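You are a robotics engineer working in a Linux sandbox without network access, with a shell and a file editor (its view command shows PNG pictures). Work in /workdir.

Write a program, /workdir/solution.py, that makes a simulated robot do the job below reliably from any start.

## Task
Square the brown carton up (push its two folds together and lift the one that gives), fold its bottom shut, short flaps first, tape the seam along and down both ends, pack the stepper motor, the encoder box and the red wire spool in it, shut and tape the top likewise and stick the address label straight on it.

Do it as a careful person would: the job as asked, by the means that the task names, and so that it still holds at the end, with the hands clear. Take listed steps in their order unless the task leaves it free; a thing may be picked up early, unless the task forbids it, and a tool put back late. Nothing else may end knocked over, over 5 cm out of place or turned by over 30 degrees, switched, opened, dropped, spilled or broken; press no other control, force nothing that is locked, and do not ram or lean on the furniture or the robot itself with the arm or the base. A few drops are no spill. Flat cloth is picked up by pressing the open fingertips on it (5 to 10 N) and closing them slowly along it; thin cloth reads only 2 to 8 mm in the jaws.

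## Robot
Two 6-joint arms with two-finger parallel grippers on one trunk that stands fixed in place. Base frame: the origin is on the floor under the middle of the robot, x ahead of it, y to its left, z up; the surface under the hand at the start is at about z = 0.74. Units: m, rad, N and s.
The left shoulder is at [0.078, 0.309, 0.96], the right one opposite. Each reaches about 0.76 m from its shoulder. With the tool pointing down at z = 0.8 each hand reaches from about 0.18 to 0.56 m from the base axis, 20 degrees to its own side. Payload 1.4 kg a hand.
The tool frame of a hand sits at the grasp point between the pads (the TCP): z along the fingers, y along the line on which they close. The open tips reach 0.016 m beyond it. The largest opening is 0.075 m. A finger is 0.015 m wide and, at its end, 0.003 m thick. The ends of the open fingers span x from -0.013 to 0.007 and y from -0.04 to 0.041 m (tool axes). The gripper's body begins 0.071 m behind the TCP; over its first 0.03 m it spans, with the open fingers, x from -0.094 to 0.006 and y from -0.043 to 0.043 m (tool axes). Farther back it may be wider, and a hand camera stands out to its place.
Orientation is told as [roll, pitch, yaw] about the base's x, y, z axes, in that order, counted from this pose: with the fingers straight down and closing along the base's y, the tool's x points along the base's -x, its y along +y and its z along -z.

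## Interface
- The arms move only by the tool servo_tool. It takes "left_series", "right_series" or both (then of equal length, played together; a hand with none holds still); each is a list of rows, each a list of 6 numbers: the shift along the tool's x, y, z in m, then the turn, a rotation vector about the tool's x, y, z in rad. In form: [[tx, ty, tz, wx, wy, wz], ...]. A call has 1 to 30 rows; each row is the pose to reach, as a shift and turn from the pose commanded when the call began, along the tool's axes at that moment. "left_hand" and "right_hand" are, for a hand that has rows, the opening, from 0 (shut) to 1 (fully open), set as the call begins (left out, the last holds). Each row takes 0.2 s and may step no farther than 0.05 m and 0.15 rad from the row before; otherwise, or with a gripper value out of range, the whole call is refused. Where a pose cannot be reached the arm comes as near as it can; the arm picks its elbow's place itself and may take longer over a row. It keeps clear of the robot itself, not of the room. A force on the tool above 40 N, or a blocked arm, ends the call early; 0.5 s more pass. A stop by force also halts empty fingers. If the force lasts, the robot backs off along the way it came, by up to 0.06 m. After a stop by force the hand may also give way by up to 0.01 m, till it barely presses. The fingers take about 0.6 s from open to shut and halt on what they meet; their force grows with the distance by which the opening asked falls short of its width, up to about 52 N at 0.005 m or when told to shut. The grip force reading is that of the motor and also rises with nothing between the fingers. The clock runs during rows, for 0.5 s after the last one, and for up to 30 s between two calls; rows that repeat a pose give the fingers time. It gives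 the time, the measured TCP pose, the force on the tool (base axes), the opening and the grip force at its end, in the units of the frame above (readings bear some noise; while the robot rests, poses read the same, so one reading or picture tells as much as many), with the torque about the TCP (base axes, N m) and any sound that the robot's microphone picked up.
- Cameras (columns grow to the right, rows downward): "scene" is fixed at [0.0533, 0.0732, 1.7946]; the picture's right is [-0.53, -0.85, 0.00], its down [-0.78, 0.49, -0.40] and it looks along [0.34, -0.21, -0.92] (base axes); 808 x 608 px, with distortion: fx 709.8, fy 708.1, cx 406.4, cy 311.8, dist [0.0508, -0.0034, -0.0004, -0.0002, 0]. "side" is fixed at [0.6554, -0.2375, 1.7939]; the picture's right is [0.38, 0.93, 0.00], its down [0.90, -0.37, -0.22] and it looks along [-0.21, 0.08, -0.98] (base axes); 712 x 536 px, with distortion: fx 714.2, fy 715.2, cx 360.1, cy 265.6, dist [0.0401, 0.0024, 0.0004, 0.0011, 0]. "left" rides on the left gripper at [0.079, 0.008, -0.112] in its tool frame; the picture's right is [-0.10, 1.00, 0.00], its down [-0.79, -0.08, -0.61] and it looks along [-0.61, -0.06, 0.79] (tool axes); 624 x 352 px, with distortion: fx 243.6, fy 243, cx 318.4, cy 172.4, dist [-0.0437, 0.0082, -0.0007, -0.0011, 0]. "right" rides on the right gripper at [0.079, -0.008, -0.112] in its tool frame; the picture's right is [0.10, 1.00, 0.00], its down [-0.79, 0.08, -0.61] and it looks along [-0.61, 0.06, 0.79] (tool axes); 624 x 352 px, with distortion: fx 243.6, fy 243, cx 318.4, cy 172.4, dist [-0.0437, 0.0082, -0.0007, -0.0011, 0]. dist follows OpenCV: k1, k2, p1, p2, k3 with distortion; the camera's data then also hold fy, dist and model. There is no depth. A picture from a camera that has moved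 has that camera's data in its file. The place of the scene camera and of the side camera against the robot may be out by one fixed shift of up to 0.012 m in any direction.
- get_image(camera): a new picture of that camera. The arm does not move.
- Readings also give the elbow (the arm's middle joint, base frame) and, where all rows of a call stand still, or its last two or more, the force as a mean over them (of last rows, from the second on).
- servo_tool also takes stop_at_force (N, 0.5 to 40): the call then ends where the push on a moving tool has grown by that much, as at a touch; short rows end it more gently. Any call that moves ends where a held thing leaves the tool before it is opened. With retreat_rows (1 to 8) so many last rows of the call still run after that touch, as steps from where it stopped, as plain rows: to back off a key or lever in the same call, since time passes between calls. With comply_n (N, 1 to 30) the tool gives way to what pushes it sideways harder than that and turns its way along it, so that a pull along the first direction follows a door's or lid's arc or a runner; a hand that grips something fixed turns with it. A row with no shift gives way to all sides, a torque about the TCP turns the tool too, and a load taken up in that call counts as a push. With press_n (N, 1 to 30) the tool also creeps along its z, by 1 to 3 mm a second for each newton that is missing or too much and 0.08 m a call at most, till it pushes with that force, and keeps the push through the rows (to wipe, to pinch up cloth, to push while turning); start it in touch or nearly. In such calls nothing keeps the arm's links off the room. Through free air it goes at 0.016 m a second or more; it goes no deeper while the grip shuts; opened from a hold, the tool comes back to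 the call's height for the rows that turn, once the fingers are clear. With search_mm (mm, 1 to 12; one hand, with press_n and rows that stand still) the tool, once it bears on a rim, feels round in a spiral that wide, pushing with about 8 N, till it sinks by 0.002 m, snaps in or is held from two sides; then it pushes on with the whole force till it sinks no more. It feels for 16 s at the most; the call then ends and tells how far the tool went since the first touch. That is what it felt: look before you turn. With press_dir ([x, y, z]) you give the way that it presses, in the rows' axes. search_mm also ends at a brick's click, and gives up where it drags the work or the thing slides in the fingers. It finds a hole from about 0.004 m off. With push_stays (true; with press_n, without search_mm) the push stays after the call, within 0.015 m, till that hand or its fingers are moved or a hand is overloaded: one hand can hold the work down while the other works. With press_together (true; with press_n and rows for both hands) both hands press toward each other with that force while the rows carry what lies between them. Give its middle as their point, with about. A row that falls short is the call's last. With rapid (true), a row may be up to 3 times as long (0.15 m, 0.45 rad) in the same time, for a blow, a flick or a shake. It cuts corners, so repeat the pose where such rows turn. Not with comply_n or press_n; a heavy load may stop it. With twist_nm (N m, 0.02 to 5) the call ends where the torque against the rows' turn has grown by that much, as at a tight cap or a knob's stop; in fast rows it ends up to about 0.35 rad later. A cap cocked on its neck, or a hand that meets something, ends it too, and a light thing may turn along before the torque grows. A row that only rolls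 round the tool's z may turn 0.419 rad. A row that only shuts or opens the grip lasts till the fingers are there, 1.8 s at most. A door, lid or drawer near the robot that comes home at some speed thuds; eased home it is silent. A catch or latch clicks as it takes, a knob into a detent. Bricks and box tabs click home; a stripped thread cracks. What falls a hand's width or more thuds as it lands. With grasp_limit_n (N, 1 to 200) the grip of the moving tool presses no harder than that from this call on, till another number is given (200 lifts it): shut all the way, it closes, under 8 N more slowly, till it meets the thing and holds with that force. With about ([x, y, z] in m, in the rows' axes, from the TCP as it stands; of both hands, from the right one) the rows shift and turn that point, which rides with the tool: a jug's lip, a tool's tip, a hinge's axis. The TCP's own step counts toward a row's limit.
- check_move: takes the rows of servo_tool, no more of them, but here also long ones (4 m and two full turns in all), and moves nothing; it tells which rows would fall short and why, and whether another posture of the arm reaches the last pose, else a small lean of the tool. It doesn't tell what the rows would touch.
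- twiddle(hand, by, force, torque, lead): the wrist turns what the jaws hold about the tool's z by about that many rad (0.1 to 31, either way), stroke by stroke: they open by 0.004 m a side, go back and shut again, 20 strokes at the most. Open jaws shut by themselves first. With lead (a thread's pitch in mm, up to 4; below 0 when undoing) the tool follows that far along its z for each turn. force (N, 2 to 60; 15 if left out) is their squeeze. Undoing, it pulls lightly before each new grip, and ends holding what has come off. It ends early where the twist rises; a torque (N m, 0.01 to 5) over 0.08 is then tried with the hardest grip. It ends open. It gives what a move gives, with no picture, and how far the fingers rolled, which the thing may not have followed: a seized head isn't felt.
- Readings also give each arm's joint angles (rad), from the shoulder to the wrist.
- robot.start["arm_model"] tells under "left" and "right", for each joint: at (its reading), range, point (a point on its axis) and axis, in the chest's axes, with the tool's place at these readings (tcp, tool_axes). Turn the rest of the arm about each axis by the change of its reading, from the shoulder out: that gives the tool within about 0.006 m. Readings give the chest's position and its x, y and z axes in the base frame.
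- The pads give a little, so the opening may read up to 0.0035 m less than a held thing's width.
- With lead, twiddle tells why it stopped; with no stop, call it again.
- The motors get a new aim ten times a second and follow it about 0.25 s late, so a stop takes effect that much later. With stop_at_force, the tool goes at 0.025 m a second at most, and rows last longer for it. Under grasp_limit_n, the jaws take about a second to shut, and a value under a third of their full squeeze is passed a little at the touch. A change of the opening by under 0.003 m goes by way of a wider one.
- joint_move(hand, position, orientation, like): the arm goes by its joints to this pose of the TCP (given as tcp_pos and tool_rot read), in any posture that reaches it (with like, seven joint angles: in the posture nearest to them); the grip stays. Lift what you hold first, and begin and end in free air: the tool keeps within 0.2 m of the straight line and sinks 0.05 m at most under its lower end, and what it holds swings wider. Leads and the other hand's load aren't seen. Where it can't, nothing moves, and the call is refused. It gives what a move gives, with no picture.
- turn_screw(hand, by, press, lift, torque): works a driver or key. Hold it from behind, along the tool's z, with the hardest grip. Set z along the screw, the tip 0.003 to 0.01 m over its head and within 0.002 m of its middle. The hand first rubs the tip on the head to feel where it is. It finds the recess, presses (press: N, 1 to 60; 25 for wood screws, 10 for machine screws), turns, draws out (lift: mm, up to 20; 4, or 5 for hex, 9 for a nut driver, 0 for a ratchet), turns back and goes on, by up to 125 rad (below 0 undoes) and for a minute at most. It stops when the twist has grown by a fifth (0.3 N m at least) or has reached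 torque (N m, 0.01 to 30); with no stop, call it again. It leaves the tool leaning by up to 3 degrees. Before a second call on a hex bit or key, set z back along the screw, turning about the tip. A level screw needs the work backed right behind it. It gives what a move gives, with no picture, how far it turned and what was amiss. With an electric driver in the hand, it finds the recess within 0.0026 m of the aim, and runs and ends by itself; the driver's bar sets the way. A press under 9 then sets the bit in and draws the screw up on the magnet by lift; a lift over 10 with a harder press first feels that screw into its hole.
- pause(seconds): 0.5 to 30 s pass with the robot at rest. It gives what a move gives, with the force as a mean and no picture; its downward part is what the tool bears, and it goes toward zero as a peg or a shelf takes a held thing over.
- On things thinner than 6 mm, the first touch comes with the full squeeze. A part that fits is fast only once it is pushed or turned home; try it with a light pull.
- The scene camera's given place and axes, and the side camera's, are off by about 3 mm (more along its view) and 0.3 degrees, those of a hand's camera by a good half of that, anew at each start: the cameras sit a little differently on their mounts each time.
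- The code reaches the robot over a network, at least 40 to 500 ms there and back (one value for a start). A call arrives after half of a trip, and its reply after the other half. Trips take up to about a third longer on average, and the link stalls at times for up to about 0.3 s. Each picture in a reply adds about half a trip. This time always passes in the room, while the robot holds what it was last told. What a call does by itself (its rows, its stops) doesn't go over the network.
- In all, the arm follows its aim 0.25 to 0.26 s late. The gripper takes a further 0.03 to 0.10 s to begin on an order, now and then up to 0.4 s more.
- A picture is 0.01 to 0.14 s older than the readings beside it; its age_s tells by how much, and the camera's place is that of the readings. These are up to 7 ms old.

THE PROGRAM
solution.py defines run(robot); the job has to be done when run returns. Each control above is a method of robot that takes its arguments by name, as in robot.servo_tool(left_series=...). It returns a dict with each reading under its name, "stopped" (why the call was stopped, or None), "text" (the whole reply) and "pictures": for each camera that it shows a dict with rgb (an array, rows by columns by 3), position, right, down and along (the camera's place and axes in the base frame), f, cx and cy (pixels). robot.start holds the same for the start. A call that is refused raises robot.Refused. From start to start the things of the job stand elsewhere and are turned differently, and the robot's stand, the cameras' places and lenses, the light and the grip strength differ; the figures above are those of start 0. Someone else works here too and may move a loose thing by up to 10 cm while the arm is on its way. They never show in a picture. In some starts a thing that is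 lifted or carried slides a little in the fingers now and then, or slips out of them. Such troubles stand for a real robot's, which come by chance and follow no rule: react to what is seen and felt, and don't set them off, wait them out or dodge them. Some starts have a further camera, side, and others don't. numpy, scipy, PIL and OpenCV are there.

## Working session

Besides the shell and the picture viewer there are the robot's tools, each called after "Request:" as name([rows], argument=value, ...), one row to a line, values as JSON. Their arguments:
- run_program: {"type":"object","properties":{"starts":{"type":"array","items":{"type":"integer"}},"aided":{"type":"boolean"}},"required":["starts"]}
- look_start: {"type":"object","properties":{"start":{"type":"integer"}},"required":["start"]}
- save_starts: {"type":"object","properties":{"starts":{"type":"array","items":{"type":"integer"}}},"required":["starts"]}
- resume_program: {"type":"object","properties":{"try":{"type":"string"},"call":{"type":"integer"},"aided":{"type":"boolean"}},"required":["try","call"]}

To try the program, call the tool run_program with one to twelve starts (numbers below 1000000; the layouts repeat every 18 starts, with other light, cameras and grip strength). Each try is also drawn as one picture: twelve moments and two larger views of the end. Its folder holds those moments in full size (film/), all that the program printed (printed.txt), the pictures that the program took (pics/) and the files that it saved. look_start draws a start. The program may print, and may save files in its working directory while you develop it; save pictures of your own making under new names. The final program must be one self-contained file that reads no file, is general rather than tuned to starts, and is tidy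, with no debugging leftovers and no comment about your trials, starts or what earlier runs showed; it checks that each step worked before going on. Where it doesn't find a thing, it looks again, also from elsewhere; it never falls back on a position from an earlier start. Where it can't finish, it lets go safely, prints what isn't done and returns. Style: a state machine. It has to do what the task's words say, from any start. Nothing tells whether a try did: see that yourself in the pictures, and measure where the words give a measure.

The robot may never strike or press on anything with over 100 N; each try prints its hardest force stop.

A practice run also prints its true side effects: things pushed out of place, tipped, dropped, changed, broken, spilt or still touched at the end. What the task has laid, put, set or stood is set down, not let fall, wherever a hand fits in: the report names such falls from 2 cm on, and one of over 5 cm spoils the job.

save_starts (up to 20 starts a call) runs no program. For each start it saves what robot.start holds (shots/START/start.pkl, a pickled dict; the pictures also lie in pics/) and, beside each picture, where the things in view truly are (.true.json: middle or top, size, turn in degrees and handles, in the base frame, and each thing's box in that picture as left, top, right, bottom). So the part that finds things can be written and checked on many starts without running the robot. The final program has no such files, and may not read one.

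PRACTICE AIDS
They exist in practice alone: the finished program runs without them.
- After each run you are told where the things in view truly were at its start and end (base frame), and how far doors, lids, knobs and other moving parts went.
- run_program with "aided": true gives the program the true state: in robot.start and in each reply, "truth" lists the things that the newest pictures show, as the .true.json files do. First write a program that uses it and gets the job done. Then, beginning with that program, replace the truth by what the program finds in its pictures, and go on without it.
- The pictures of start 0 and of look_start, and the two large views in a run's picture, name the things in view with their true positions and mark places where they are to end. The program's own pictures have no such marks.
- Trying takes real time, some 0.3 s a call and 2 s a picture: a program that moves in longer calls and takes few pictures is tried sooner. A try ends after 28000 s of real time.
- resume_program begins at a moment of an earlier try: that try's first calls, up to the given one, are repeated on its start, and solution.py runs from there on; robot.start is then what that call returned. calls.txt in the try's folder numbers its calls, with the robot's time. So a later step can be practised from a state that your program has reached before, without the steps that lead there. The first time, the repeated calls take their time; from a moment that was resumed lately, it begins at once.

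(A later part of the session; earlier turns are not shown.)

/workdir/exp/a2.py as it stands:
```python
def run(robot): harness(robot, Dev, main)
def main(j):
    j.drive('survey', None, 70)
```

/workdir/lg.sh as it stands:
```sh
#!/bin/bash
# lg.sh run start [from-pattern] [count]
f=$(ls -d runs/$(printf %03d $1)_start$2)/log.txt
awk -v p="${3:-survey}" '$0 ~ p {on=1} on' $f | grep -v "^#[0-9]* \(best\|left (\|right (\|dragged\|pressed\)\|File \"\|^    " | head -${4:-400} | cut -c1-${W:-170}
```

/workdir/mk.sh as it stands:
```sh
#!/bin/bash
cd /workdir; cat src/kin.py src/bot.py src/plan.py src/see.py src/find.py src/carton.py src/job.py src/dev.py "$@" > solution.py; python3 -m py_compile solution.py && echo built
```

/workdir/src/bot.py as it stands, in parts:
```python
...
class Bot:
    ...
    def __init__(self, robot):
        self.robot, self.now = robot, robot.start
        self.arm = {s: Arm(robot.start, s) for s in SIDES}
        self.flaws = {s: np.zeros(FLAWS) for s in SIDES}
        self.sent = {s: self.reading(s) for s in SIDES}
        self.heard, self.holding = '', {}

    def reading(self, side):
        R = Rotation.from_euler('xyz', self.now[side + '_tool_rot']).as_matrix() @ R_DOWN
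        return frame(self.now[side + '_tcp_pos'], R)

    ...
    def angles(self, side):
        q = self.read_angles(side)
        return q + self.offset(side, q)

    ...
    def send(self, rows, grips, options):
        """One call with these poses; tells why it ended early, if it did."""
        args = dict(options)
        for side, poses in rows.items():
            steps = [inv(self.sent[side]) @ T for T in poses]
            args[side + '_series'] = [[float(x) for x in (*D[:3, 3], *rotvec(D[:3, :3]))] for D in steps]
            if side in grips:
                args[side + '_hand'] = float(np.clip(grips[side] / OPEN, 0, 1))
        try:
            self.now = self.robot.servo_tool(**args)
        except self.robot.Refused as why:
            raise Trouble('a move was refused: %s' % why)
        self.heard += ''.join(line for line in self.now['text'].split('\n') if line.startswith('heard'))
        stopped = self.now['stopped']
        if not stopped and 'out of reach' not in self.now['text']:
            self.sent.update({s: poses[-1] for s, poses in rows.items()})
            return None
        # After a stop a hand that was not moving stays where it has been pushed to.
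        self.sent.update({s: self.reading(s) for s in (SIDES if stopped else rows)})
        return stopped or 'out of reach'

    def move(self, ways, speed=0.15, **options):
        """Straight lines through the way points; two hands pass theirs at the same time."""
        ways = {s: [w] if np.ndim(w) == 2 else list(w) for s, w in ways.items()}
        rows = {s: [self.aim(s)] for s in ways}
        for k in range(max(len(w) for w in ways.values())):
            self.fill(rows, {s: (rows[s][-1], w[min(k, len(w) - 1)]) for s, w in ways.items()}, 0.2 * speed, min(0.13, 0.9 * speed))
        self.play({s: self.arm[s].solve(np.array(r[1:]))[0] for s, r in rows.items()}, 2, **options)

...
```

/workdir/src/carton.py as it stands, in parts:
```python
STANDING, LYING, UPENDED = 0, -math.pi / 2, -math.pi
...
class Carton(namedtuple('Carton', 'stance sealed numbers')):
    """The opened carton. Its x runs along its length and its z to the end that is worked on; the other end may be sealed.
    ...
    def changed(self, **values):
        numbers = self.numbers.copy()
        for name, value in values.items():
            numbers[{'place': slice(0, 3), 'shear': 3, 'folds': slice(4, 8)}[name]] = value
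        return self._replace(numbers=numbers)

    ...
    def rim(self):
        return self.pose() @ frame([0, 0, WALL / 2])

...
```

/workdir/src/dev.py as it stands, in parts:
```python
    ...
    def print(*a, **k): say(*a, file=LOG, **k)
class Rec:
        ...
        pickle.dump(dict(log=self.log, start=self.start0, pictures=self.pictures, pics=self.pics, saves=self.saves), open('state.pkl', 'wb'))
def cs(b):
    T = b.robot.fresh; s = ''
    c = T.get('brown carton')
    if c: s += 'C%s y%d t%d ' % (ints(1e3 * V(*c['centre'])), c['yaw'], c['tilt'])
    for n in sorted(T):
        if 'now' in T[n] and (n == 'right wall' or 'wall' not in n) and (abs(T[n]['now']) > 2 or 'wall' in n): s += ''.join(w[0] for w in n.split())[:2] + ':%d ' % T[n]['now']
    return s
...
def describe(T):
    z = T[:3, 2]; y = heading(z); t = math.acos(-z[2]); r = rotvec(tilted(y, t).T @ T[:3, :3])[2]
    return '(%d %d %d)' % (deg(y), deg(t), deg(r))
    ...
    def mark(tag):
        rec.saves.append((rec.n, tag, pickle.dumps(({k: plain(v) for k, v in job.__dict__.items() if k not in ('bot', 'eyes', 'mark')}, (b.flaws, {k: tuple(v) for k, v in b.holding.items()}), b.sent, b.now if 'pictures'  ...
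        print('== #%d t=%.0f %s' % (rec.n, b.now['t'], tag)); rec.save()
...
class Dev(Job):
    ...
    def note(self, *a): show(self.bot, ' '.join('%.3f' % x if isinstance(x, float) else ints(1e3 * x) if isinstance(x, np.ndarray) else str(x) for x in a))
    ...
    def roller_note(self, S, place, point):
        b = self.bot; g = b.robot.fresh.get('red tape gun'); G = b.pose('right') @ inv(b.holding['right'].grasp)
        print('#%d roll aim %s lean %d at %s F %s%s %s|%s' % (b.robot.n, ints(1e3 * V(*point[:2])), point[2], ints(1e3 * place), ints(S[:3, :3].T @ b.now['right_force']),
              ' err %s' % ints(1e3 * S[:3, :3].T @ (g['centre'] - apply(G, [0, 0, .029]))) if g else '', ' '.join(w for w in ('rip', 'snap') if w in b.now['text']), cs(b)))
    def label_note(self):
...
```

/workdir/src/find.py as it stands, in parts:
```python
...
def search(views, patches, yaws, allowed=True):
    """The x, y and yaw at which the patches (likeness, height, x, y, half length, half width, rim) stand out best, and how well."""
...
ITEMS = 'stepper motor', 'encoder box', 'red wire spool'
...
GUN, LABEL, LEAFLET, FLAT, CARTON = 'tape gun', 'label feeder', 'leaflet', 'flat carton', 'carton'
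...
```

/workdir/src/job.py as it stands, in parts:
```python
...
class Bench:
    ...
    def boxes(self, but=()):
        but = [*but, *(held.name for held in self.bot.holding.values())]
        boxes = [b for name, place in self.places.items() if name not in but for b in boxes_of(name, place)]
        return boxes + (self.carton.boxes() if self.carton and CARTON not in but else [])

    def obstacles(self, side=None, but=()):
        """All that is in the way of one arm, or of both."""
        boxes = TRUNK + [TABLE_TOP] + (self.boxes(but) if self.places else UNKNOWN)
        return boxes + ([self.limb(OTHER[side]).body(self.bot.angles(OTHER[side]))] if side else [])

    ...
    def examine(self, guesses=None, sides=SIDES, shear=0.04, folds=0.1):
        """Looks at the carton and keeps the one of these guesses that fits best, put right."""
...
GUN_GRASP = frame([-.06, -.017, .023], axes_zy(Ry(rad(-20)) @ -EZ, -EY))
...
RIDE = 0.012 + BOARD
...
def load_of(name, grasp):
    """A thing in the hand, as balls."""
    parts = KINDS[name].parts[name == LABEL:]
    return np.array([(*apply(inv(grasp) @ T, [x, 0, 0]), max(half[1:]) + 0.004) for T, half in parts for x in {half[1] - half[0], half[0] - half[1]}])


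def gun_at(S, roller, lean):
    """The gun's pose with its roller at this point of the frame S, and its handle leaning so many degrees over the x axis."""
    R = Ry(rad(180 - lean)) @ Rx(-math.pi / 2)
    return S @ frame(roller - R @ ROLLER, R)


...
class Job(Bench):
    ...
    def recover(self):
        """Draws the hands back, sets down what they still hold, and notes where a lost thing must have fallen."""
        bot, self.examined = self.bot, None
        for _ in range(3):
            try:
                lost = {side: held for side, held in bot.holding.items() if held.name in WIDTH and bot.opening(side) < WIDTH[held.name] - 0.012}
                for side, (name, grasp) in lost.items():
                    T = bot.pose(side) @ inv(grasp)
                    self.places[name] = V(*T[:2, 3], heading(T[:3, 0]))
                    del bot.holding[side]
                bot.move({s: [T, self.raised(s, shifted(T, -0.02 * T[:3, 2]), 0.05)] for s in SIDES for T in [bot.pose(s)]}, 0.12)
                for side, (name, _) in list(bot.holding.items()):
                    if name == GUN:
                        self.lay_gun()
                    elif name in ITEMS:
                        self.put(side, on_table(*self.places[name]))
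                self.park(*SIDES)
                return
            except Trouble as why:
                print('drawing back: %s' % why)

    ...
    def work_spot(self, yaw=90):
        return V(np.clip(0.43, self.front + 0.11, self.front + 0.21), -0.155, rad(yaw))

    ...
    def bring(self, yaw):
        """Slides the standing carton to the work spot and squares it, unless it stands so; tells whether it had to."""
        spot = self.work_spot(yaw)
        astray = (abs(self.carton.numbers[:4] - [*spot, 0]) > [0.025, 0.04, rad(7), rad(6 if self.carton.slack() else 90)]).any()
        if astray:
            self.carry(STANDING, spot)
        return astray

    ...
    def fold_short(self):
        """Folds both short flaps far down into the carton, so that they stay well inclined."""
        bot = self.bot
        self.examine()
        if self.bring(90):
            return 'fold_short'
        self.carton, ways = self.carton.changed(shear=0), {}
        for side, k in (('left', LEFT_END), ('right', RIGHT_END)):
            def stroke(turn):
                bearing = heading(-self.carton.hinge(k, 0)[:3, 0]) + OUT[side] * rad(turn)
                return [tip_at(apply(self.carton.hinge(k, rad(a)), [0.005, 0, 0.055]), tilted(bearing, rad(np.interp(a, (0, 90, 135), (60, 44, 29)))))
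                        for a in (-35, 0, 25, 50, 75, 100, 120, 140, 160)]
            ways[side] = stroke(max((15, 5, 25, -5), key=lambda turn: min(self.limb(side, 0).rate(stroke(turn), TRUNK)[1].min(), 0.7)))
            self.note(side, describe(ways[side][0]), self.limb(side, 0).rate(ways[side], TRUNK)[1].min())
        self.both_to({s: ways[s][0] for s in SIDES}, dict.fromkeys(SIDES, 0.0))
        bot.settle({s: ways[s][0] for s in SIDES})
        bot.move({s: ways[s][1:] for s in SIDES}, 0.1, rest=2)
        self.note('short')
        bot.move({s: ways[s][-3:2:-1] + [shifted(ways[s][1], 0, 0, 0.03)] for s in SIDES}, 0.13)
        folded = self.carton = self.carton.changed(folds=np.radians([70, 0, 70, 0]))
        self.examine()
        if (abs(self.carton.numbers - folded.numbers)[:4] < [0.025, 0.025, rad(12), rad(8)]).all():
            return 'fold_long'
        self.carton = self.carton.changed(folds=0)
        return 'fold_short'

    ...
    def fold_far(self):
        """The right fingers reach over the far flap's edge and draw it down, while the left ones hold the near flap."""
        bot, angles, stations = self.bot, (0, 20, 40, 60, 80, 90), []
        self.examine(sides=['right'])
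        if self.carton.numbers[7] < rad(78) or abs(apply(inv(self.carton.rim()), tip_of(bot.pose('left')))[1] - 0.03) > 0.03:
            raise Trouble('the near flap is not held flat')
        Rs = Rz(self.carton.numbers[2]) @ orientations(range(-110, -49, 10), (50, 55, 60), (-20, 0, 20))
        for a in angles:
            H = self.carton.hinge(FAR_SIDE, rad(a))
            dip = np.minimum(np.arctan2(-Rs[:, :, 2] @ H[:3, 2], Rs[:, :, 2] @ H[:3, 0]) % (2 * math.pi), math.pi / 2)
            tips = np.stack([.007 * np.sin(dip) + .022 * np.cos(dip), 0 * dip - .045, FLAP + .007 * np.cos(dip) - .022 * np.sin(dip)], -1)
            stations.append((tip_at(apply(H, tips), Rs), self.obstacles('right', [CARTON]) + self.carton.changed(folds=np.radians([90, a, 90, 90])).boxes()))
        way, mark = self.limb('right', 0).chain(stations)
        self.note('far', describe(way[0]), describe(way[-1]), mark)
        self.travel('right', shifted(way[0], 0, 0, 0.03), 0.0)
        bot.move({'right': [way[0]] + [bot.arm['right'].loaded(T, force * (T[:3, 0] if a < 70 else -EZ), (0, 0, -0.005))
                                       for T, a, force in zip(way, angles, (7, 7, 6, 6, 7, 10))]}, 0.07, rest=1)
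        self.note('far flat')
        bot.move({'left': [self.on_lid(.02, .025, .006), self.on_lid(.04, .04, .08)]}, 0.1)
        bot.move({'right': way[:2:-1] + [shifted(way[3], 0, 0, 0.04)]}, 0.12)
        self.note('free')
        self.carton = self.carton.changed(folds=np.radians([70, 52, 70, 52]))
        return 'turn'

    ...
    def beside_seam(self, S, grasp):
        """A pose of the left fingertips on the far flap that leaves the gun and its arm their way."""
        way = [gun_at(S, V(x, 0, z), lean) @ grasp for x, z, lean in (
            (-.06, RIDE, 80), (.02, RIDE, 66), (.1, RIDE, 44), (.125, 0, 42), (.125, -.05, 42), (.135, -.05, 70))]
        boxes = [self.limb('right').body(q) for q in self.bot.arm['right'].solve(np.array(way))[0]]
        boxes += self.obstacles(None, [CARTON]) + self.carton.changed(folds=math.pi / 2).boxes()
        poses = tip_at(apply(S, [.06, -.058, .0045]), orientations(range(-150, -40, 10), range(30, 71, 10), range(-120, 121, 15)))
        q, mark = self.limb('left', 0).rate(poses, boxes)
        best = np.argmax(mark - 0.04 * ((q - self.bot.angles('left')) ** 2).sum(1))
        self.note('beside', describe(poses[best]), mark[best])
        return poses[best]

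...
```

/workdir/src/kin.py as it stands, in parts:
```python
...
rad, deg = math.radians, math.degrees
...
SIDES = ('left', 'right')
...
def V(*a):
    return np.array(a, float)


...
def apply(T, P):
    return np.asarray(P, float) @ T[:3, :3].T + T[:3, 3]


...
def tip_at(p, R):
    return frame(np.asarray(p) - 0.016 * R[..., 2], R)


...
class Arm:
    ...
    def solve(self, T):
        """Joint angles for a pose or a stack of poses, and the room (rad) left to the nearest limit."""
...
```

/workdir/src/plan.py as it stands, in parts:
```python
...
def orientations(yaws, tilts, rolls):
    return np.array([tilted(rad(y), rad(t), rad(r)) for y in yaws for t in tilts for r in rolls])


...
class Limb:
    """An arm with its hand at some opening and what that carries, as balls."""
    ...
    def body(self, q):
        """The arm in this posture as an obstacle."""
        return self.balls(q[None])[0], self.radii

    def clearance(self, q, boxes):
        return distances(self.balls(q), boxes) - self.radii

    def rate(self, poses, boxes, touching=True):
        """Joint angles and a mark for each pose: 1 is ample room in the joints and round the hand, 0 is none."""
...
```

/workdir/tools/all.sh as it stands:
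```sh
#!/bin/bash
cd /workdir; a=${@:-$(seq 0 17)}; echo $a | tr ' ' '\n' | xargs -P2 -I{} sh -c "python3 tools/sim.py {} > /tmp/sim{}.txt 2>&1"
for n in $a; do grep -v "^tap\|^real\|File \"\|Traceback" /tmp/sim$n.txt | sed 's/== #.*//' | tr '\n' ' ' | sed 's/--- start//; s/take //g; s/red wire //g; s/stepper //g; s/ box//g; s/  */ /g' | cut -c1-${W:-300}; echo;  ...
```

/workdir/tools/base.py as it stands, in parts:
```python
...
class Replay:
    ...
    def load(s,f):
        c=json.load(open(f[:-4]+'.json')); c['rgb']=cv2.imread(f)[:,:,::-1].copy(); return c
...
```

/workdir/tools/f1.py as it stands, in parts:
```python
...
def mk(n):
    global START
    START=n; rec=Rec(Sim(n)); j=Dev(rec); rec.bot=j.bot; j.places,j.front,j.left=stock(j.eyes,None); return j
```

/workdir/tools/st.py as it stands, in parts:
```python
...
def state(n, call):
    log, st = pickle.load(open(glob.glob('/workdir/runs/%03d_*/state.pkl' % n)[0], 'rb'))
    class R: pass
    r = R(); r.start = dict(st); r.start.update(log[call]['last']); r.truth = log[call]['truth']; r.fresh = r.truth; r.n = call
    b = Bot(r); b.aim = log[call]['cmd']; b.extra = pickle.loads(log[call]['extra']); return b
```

```bash
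cd /workdir && cat tools/f1.py | head -30; cat > tools/g2.py <<'E'
exec(open('/workdir/tools/f1.py').read())
import pickle
j=mk(3); b=j.bot
names=['f%d'%i for i in range(20)]+['plate']*9+['cyl1','cyl2','cyl3','rod1','rod2','cam','m1','m2','fore0','fore1','fore2','fore3','fore4']
for run in sorted(glob.glob('/workdir/runs/042_*')):
    L=pickle.load(open(run+'/state.pkl','rb'))['log']
    for n,e in L.items():
        if 'meet the other' in e['now']['text'] and e['now']['text']!=L.get(n-1,e)['now']['text']:
            q={s:b.arm[s].angles(e['now'][s+'_joint angles']) for s in SIDES}
            A,ra=Limb(b.arm['left'],0).body(q['left']); B,rb=Limb(b.arm['right'],.02).body(q['right'])
            D=cdist(A,B)-ra[:,None]-rb; i,k=np.unravel_index(D.argmin(),D.shape)
            print(run[-7:],n,'%.3f'%D.min(),names[i],names[k],A[i],B[k],np.degrees(q['left']).round(),np.degrees(q['right']).round())
L=pickle.load(open('/workdir/runs/042_start3/state.pkl','rb'))['log']
for n in list(range(141,146))+list(range(176,182))+list(range(189,198)):
    e=L[n]['now']; print(n,e['right_tcp_pos'],np.degrees(b.arm['right'].angles(e['right_joint angles'])).round(),e['right_force'],e['right_finger_gap'],[ (t['centre'],t['yaw']) for k,t in L[n]['truth'].items() if 'gun' in k])
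print(np.degrees(b.arm['right'].lo),np.degrees(b.arm['right'].hi))
E
python3 tools/g2.py; grep "gun ()" runs/042_start3/log.txt | cut -c1-30
```

```text
exec(open('/workdir/tools/sim.py').read().split("if __name__")[0])
def mk(n):
    global START
    START=n; rec=Rec(Sim(n)); j=Dev(rec); rec.bot=j.bot; j.places,j.front,j.left=stock(j.eyes,None); return j
_start0 210 0.062 fore3 f19 [0.331 0.158 1.161] [0.293 0.061 1.171] [-28.  50.  60.  37.  58.  -5.] [ 66.  -5. 112.   4.  49. -26.]
_start0 267 0.059 cam f1 [0.396 0.077 0.96 ] [0.343 0.014 0.98 ] [-27.  51.  60.  43.  59.  -5.] [ 69.   9. 119.   2.  58. -20.]
start10 184 0.061 fore3 f19 [0.333 0.154 1.156] [0.292 0.059 1.157] [-28.  52.  60.  40.  56.  -2.] [ 65.  -5. 112.   8.  46. -24.]
start10 246 0.059 fore3 f19 [0.333 0.155 1.156] [0.303 0.059 1.162] [-28.  51.  61.  39.  57.  -1.] [ 63.  -4. 109.  11.  43. -20.]
start10 296 0.058 cam f1 [0.402 0.081 0.948] [0.342 0.024 0.96 ] [-27.  52.  58.  44.  57.  -2.] [ 69.  12. 117.   4.  55. -18.]
_start3 172 0.060 fore3 plate [0.33  0.152 1.158] [0.275 0.058 1.161] [-29.  51.  59.  41.  54.  -3.] [ 65.  -4. 111.   8.  50. -25.]
_start3 236 0.061 fore3 f19 [0.333 0.152 1.155] [0.294 0.055 1.163] [-28.  52.  58.  42.  54.  -3.] [ 66.  -5. 111.   8.  51. -26.]
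141 [0.3816, -0.5365, 0.7841] [-49.  34. 114.  25. -17. 109.] [-3.7, 5.7, 1.8] 0.0747 [([0.444, -0.511, 0.769], 10.0)]
142 [0.3834, -0.5382, 0.7839] [-49.  34. 114.  25. -17. 109.] [-1.4, 1.9, 0.8] 0.0747 [([0.444, -0.511, 0.769], 10.0)]
143 [0.384, -0.5397, 0.761] [-49.  38. 114.  21. -17. 109.] [-1.2, -0.3, 1.6] 0.0747 [([0.444, -0.511, 0.769], 10.0)]
144 [0.384, -0.539, 0.7599] [-49.  38. 114.  21. -17. 109.] [0.4, 0.2, 0.1] 0.038 [([0.445, -0.513, 0.769], 12.0)]
145 [0.3852, -0.5413, 0.7599] [-49.  38. 114.  19. -17. 109.] [1.5, 0.4, 0.2] 0.022 [([0.443, -0.508, 0.769], 20.0)]
176 [0.3901, -0.5425, 0.7782] [-48.  39. 104.  35. -14. 109.] [-4.5, 3.6, -1.1] 0.022 [([0.447, -0.508, 0.783], 21.0)]
177 [0.3884, -0.5431, 0.7811] [-48.  39. 103.  37. -14. 109.] [-2.0, 2.4, -3.4] 0.022 [([0.446, -0.508, 0.785], 22.0)]
178 [0.403, -0.5466, 0.7602] [-48.  43. 104.  29. -17. 109.] [-0.6, 0.6, 0.9] 0.022 [([0.46, -0.511, 0.771], 22.0)]
179 [0.4003, -0.5437, 0.7592] [-48.  43. 104.  30. -17. 109.] [-1.3, 0.6, 1.1] 0.0618 [([0.46, -0.512, 0.769], 21.0)]
180 [0.3932, -0.5125, 0.7567] [-46.  40. 112.  24. -18. 110.] [-0.2, 0.5, -1.1] 0.0618 [([0.459, -0.501, 0.769], 16.0)]
181 [0.3934, -0.512, 0.7567] [-46.  40. 113.  24. -18. 110.] [-0.1, -1.9, -2.1] 0.0618 [([0.458, -0.501, 0.769], 15.0)]
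189 [0.4135, -0.4604, 0.7932] [-39.  29. 125.  12. -21. 111.] [-3.8, 2.9, 11.4] 0.0746 [([0.47, -0.466, 0.769], 20.0)]
190 [0.4085, -0.4896, 0.7943] [-44.  33. 116.  22. -23. 105.] [-6.1, 3.3, 12.4] 0.0747 [([0.465, -0.491, 0.769], 25.0)]
191 [0.407, -0.4917, 0.7927] [-45.  33. 118.  19. -25. 104.] [-2.9, 1.7, 17.6] 0.0746 [([0.465, -0.491, 0.769], 25.0)]
192 [0.4238, -0.4986, 0.7869] [-45.  36. 118.  10. -29. 103.] [-3.2, 2.0, 20.3] 0.0745 [([0.482, -0.498, 0.769], 28.0)]
193 [0.4315, -0.5097, 0.7888] [-45.  37. 118.   7. -28. 104.] [-2.4, 0.8, 17.5] 0.0379 [([0.481, -0.495, 0.769], 26.0)]
194 [0.4347, -0.5122, 0.7916] [-45.  37. 118.   7. -28. 106.] [-0.7, -0.7, 17.5] 0.0 [([0.482, -0.493, 0.769], 26.0)]
195 [0.4031, -0.5028, 0.7521] [-45.  39. 119.  10. -23. 107.] [0.5, -0.3, 8.9] 0.0743 [([0.473, -0.484, 0.769], 13.0)]
196 [0.3955, -0.4729, 0.7547] [-43.  36. 127.   5. -24. 109.] [0.9, -4.1, -4.7] 0.0749 [([0.474, -0.473, 0.769], 5.0)]
197 [0.3956, -0.4713, 0.7538] [-45.  37. 128.   2. -28. 110.] [-0.6, -1.2, 0.7] 0.0749 [([0.474, -0.472, 0.769], 4.0)]
[-148.  -88.    2.  -88.  -88. -118.] [173. 118. 156.  88.  88. 118.]
#139 gun () 1.000 10 |l 353,-2
#173 gun () 1.000 8 |l 453,-58
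#188 gun () 1.000 10 |l 335,15
#202 gun () 0.622 22 |r 389,-4
#237 gun () 1.000 8 |l 457,-58
#252 gun () 1.000 14 |l 338,14
```

```bash
cd /workdir && grep -n -A8 "def jump" old/src1/bot.py | head -14; cat > tools/g3.py <<'E'
exec(open('/workdir/tools/f1.py').read())
j=mk(3); b=j.bot; del j.places[FLAT]
for k in ITEMS: del j.places[k]
for sealed in (False,True):
  for x,y,yaw in ((.43,-.155,121),(.43,-.155,130),(.43,-.21,121),(.43,-.21,130),(.43,-.21,112),(.38,-.155,121),(.38,-.21,121),(.48,-.155,121),(.48,-.21,125)):
    j.carton=Carton(STANDING,sealed,np.r_[x,y,rad(yaw),np.zeros(5)]); S=j.carton.rim()
    pts=((-.16,-.055,86),(-.125,.01,86),(-.06, RIDE, 80), (.02, RIDE, 66), (.06,RIDE,55),(.1, RIDE, 44), (.125, 0, 40), (.125, -.055, 40), (.13, -.05, 60),(.13, -.05, 80))
    way=np.array([gun_at(S,V(x_,0,z),lean)@GUN_GRASP for x_,z,lean in pts])
    qs,room=b.arm['right'].solve(way)
    bodies=[Limb(b.arm['right'],.022,load_of(GUN,GUN_GRASP)).body(q) for q in qs[2:]]
    bare=[Limb(b.arm['right'],.022).body(q) for q in qs[2:]]
    out=''
    for hx,hy in ((.06,-.058),(.0,-.06),(.09,-.062)):
        poses = tip_at(apply(S, [hx, hy, .0045]), orientations(range(-170, -30, 10), range(30, 81, 10), range(-120, 121, 15)))
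        limb=j.limb('left',0); q,mark=limb.rate(poses,j.obstacles(None,[CARTON])+j.carton.changed(folds=math.pi/2).boxes()+bodies)
        ok=mark>.3
        if not ok.any(): out+=' | none'; continue
        c=limb.clearance(q[ok],bare); cl=c[:,-7:].min(1); ch=c[:,:-7].min(1); k=np.argmax(np.minimum(cl,ch+.02))
        out+=' | %s m%.2f arm %.3f hand %.3f'%(describe(poses[ok][k]),mark[ok][k],cl[k],ch[k])
    print(int(sealed),x,y,yaw,'room %.2f'%room.min(),out)
E
python3 tools/g3.py
```

```text
80:    def jump(self, side, T):
81-        """An absolute move by the joints, which also puts the book-keeping of the aim right."""
82-        angles = Rotation.from_matrix(T[:3, :3] @ R_DOWN).as_euler('xyz')
83-        self.now = self.robot.joint_move(hand=side, position=T[:3, 3].tolist(), orientation=angles.tolist())
84-        self.aim[side] = T
85-
86-    def grip(self, grips, rows=4, **options):
87-        return self.play({s: [self.aim[s]] * rows for s in grips}, grips, **options)
88-
0 0.43 -0.155 121 room 0.50  | (-110 70 -119) m0.37 arm 0.049 hand 0.067 | (-110 80 -29) m0.36 arm 0.033 hand 0.123 | (-100 80 -45) m0.56 arm 0.064 hand 0.107
0 0.43 -0.155 130 room 0.44  | (-110 70 -119) m0.70 arm 0.098 hand 0.086 | (-100 70 -119) m0.49 arm 0.088 hand 0.073 | (-110 80 -119) m0.48 arm 0.109 hand 0.099
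0 0.43 -0.21 121 room 0.43  | (-100 70 -44) m0.57 arm 0.063 hand 0.093 | (-100 80 -29) m0.37 arm 0.040 hand 0.112 | (-100 80 -60) m0.48 arm 0.078 hand 0.103
0 0.43 -0.21 130 room 0.24  | (-110 80 -75) m0.38 arm 0.111 hand 0.128 | (-100 80 -60) m0.36 arm 0.100 hand 0.133 | (-100 80 -60) m0.62 arm 0.121 hand 0.120
0 0.43 -0.21 112 room 0.46  | none | none | (-100 70 -119) m0.35 arm 0.036 hand 0.023
0 0.38 -0.155 121 room 0.38  | (-110 70 -119) m0.37 arm 0.072 hand 0.067 | (-110 70 -119) m0.53 arm 0.062 hand 0.075 | (-110 80 -119) m0.48 arm 0.085 hand 0.077
0 0.38 -0.21 121 room 0.36  | (-110 70 -119) m0.37 arm 0.084 hand 0.067 | (-110 80 -60) m0.40 arm 0.074 hand 0.134 | (-110 80 -119) m0.48 arm 0.097 hand 0.077
0 0.48 -0.155 121 room 0.62  | (-100 80 -14) m0.32 arm 0.033 hand 0.073 | none | (-90 80 -89) m0.49 arm 0.045 hand 0.045
0 0.48 -0.21 125 room 0.39  | (-100 80 -14) m0.32 arm 0.066 hand 0.077 | (-80 70 -45) m0.31 arm 0.040 hand 0.097 | (-90 80 -75) m0.41 arm 0.080 hand 0.071
1 0.43 -0.155 121 room 0.29  | (-100 70 -59) m0.39 arm 0.071 hand 0.091 | (-90 70 -45) m0.40 arm 0.048 hand 0.102 | (-110 80 0) m0.49 arm 0.086 hand 0.075
1 0.43 -0.155 130 room 0.20  | (-110 80 -75) m0.38 arm 0.109 hand 0.128 | (-100 70 -105) m0.54 arm 0.096 hand 0.083 | (-110 80 -89) m0.48 arm 0.120 hand 0.108
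1 0.43 -0.21 121 room 0.16  | (-100 70 -59) m0.39 arm 0.077 hand 0.091 | (-90 70 -29) m0.54 arm 0.053 hand 0.095 | (-100 80 -60) m0.48 arm 0.090 hand 0.103
1 0.43 -0.21 130 room 0.06  | (-110 80 -29) m0.74 arm 0.120 hand 0.105 | (-100 80 -60) m0.36 arm 0.106 hand 0.133 | (-110 80 -45) m0.66 arm 0.131 hand 0.119
1 0.43 -0.21 112 room 0.26  | (-110 80 -14) m0.32 arm 0.035 hand 0.074 | none | (-100 70 -89) m0.83 arm 0.049 hand 0.030
1 0.38 -0.155 121 room 0.20  | (-110 80 -14) m0.36 arm 0.092 hand 0.082 | (-110 70 -119) m0.53 arm 0.078 hand 0.075 | (-110 80 -29) m0.54 arm 0.104 hand 0.099
1 0.38 -0.21 121 room 0.07  | (-110 80 -29) m0.53 arm 0.101 hand 0.098 | (-110 70 -119) m0.47 arm 0.083 hand 0.075 | (-110 80 -45) m0.74 arm 0.113 hand 0.114
1 0.48 -0.155 121 room 0.41  | (-100 80 -14) m0.32 arm 0.046 hand 0.073 | (-90 70 -45) m0.38 arm 0.015 hand 0.102 | (-100 80 -45) m0.56 arm 0.061 hand 0.107
1 0.48 -0.21 125 room 0.23  | (-100 80 -29) m0.34 arm 0.077 hand 0.093 | (-80 70 -45) m0.31 arm 0.049 hand 0.097 | (-100 80 -45) m0.61 arm 0.091 hand 0.110
```

```bash
cd /workdir && python3 - <<'E'
p='src/job.py'; s=open(p).read()
def rep(a, b):
    global s
    assert s.count(a) >= 1, a
    s = s.replace(a, b)
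a=s.index("        boxes = [self.limb('right').body(q) for q in self.bot.arm['right'].solve(np.array(way))[0]]"); b=s.index("        self.note('beside', describe")
s=s[:a]+'''        postures = self.bot.arm['right'].solve(np.array(way))[0]
        boxes = [self.limb('right').body(q) for q in postures] + self.obstacles(None, [CARTON]) + self.carton.changed(folds=math.pi / 2).boxes()
        Rs = orientations(range(-150, -40, 10), range(40, 76, 7), range(-120, 121, 15))
        limb, poses = self.limb('left', 0), np.concatenate([tip_at(apply(S, [x, -.059, .0045]), Rs) for x in (.06, .085)])
        q, mark = limb.rate(poses, boxes)
        # The robot keeps its arms well apart by itself, and would cut the stroke short for that.
        apart = limb.clearance(q, [Limb(self.bot.arm['right']).body(posture) for posture in postures]).min(1)
        best = np.argmax(np.minimum(mark, 0.6) + 20 * np.minimum(apart, 0.095) - 0.02 * ((q - self.bot.angles('left')) ** 2).sum(1))
'''+s[b:]
rep("self.note('beside', describe(poses[best]), mark[best])","self.note('beside', describe(poses[best]), mark[best], apart[best], self.bot.arm['right'].solve(np.array(way))[1].min())")
rep("(.125, 0, 42), (.125, -.05, 42), (.135, -.05, 70))]","(.125, 0, 40), (.125, -.055, 40), (.135, -.05, 70))]")
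rep('''        self.examine()
        return 'turn' if self.bring(119 if self.carton.sealed else 121) else 'take_gun'
''','''        self.examine([self.carton.changed(folds=np.radians(folds)) for folds in (90, (87, 52, 87, 52))] if self.carton is not self.examined else None)
        return 'turn' if self.bring(86 + 100 * self.work_spot()[0]) else 'take_gun'
''')
rep("self.carton = self.carton.changed(folds=np.radians([70, 52, 70, 52]))","self.carton = self.carton.changed(folds=np.radians([87, 52, 87, 52]))")
rep("> [0.025, 0.04, rad(7), rad(6 if","> [0.02, 0.03, rad(6), rad(6 if")
rep('''                for side, (name, _) in list(bot.holding.items()):
''','''                bot.retune()
                for side, (name, _) in list(bot.holding.items()):
''')
open(p,'w').write(s)
p='src/bot.py'; s=open(p).read()
rep("        self.heard, self.holding = '', {}\n","        self.heard, self.holding, self.adrift = '', {}, set()\n")
a=s.index("        stopped = self.now['stopped']"); b=s.index("    def move(")
s=s[:a]+'''        stopped, short = self.now['stopped'], re.search(r'out of reach\\D*(\\d+)', self.now['text'])
        if stopped:
            self.sent, self.adrift = {s: self.reading(s) for s in SIDES}, set()
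        else:
            self.sent.update({s: poses[int(short[1]) - 1 if short else -1] for s, poses in rows.items()})
            self.adrift |= set(rows if short else ())
        return stopped or short and 'out of reach'

    def retune(self):
        """After a row has fallen short the aim is only roughly known; a move by the joints, in free air, sets it anew."""
        for side in sorted(self.adrift):
            T, now = self.reading(side), self.now
            try:
                self.now = self.robot.joint_move(hand=side, position=now[side + '_tcp_pos'], orientation=now[side + '_tool_rot'], like=now[side + '_joint angles'])
            except self.robot.Refused:
                continue
            self.sent[side] = T
            self.adrift.remove(side)

'''+s[b:]
open(p,'w').write(s)
p='src/dev.py'; s=open(p).read()
rep("if w in b.now['text'])","if any(w in l for l in b.now['text'].split('\\n') if l.startswith('heard')))")
rep("''.join(w for w in ('rip', 'snap')".replace("''.","' '."), "' '.join(w for w in ('rip', 'snap')")
rep("def cs(b):\n    T = b.robot.fresh; s = ''\n","LAST = ['']\ndef cs(b):\n    s = cs0(b); same = s == LAST[0]; LAST[0] = s\n    return '=' if same else s\ndef cs0(b):\n    T = b.robot.fresh; s = ''\n")
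open(p,'w').write(s)
E
./mk.sh exp/a2.py; W=5000 timeout 570 tools/all.sh 0 1 8 12 | grep -o "^ *[0-9]* \|beside[^;]*;\|[a-z_]*: [^(]*" | tr '\n' ' '; grep -n "def note" tools/sim*.py | cut -c1-250;  ./lg.sh 42 0 "== .*make_room" 12 | cut -c1-150
```

```text
built
 0  beside (-100 75 -45) 0.68 0.10 0.46; beside (-100 61 -44) 1.00 0.10 0.23;  1  beside (-119 68 -119) 0.67 0.09 0.41; beside (-100 61 -44) 1.00 0.10 0.25;  8  beside (-100 68 -60) 1.00 0.10 0.37; beside (-90 61 -45) 1.00 0.10 0.23;  12  beside (-100 68 -45) 1.00 0.09 0.46; beside (-100 61 -44) 1.00 0.10 0.23; == #20 t=37 make_room
#20 stage () 0.260 0.313 |l 475,79,1018 lag 0,1,0 F -8,9,-5 |C403,-182,742 y-102 t0 
#22 fit red wire spool share 0.96 err -5,4,0 
#22 take left red wire spool (0 0 86) (0 0 130) 0.742 |l 418,1,837 lag 0,1,-4 F 6,-5,1 |C403,-182,742 y-102 t0 
#28 gripped 0.000 1,0,0 |l 425,22,752 lag -1,2,-2 F 1,0,1 |C403,-182,742 y-102 t0 
make_room: the red wire spool was not gripped
#30 RECOVER |l 423,21,810 lag 1,0,1 F 9,-8,0 |C403,-182,742 y-102 t0 
== #33 t=70 make_room
#33 stage () 0.260 0.313 |C403,-182,742 y-102 t0 
#35 fit red wire spool share 0.55 err -6,2,0 
#37 fit red wire spool share 0.74 err -5,0,0 
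#37 take left red wire spool (-68 24 0) (-69 24 0) 0.742 |l 455,-21,855 lag 0,1,-2 F 5,-4,1 |C403,-182,742 y-102 t0 
```

```bash
cd /workdir && ls && cat exp/a2.py && cat mk.sh && wc -l src/*.py solution.py
```

```text
__pycache__
crop.sh
exp
last.sh
lg.sh
mk.sh
old
pics
runs
shots
solution.py
src
start0
tools
v
def run(robot): harness(robot, Dev, main)
def main(j):
    j.drive('survey', None, 70)
#!/bin/bash
cd /workdir; cat src/kin.py src/bot.py src/plan.py src/see.py src/find.py src/carton.py src/job.py src/dev.py "$@" > solution.py; python3 -m py_compile solution.py && echo built
   167 src/base0.py
   144 src/bot.py
    67 src/carton.py
   119 src/dev.py
   195 src/find.py
   905 src/job.py
   209 src/kin.py
   121 src/plan.py
   248 src/see.py
  2011 solution.py
  4186 total
```

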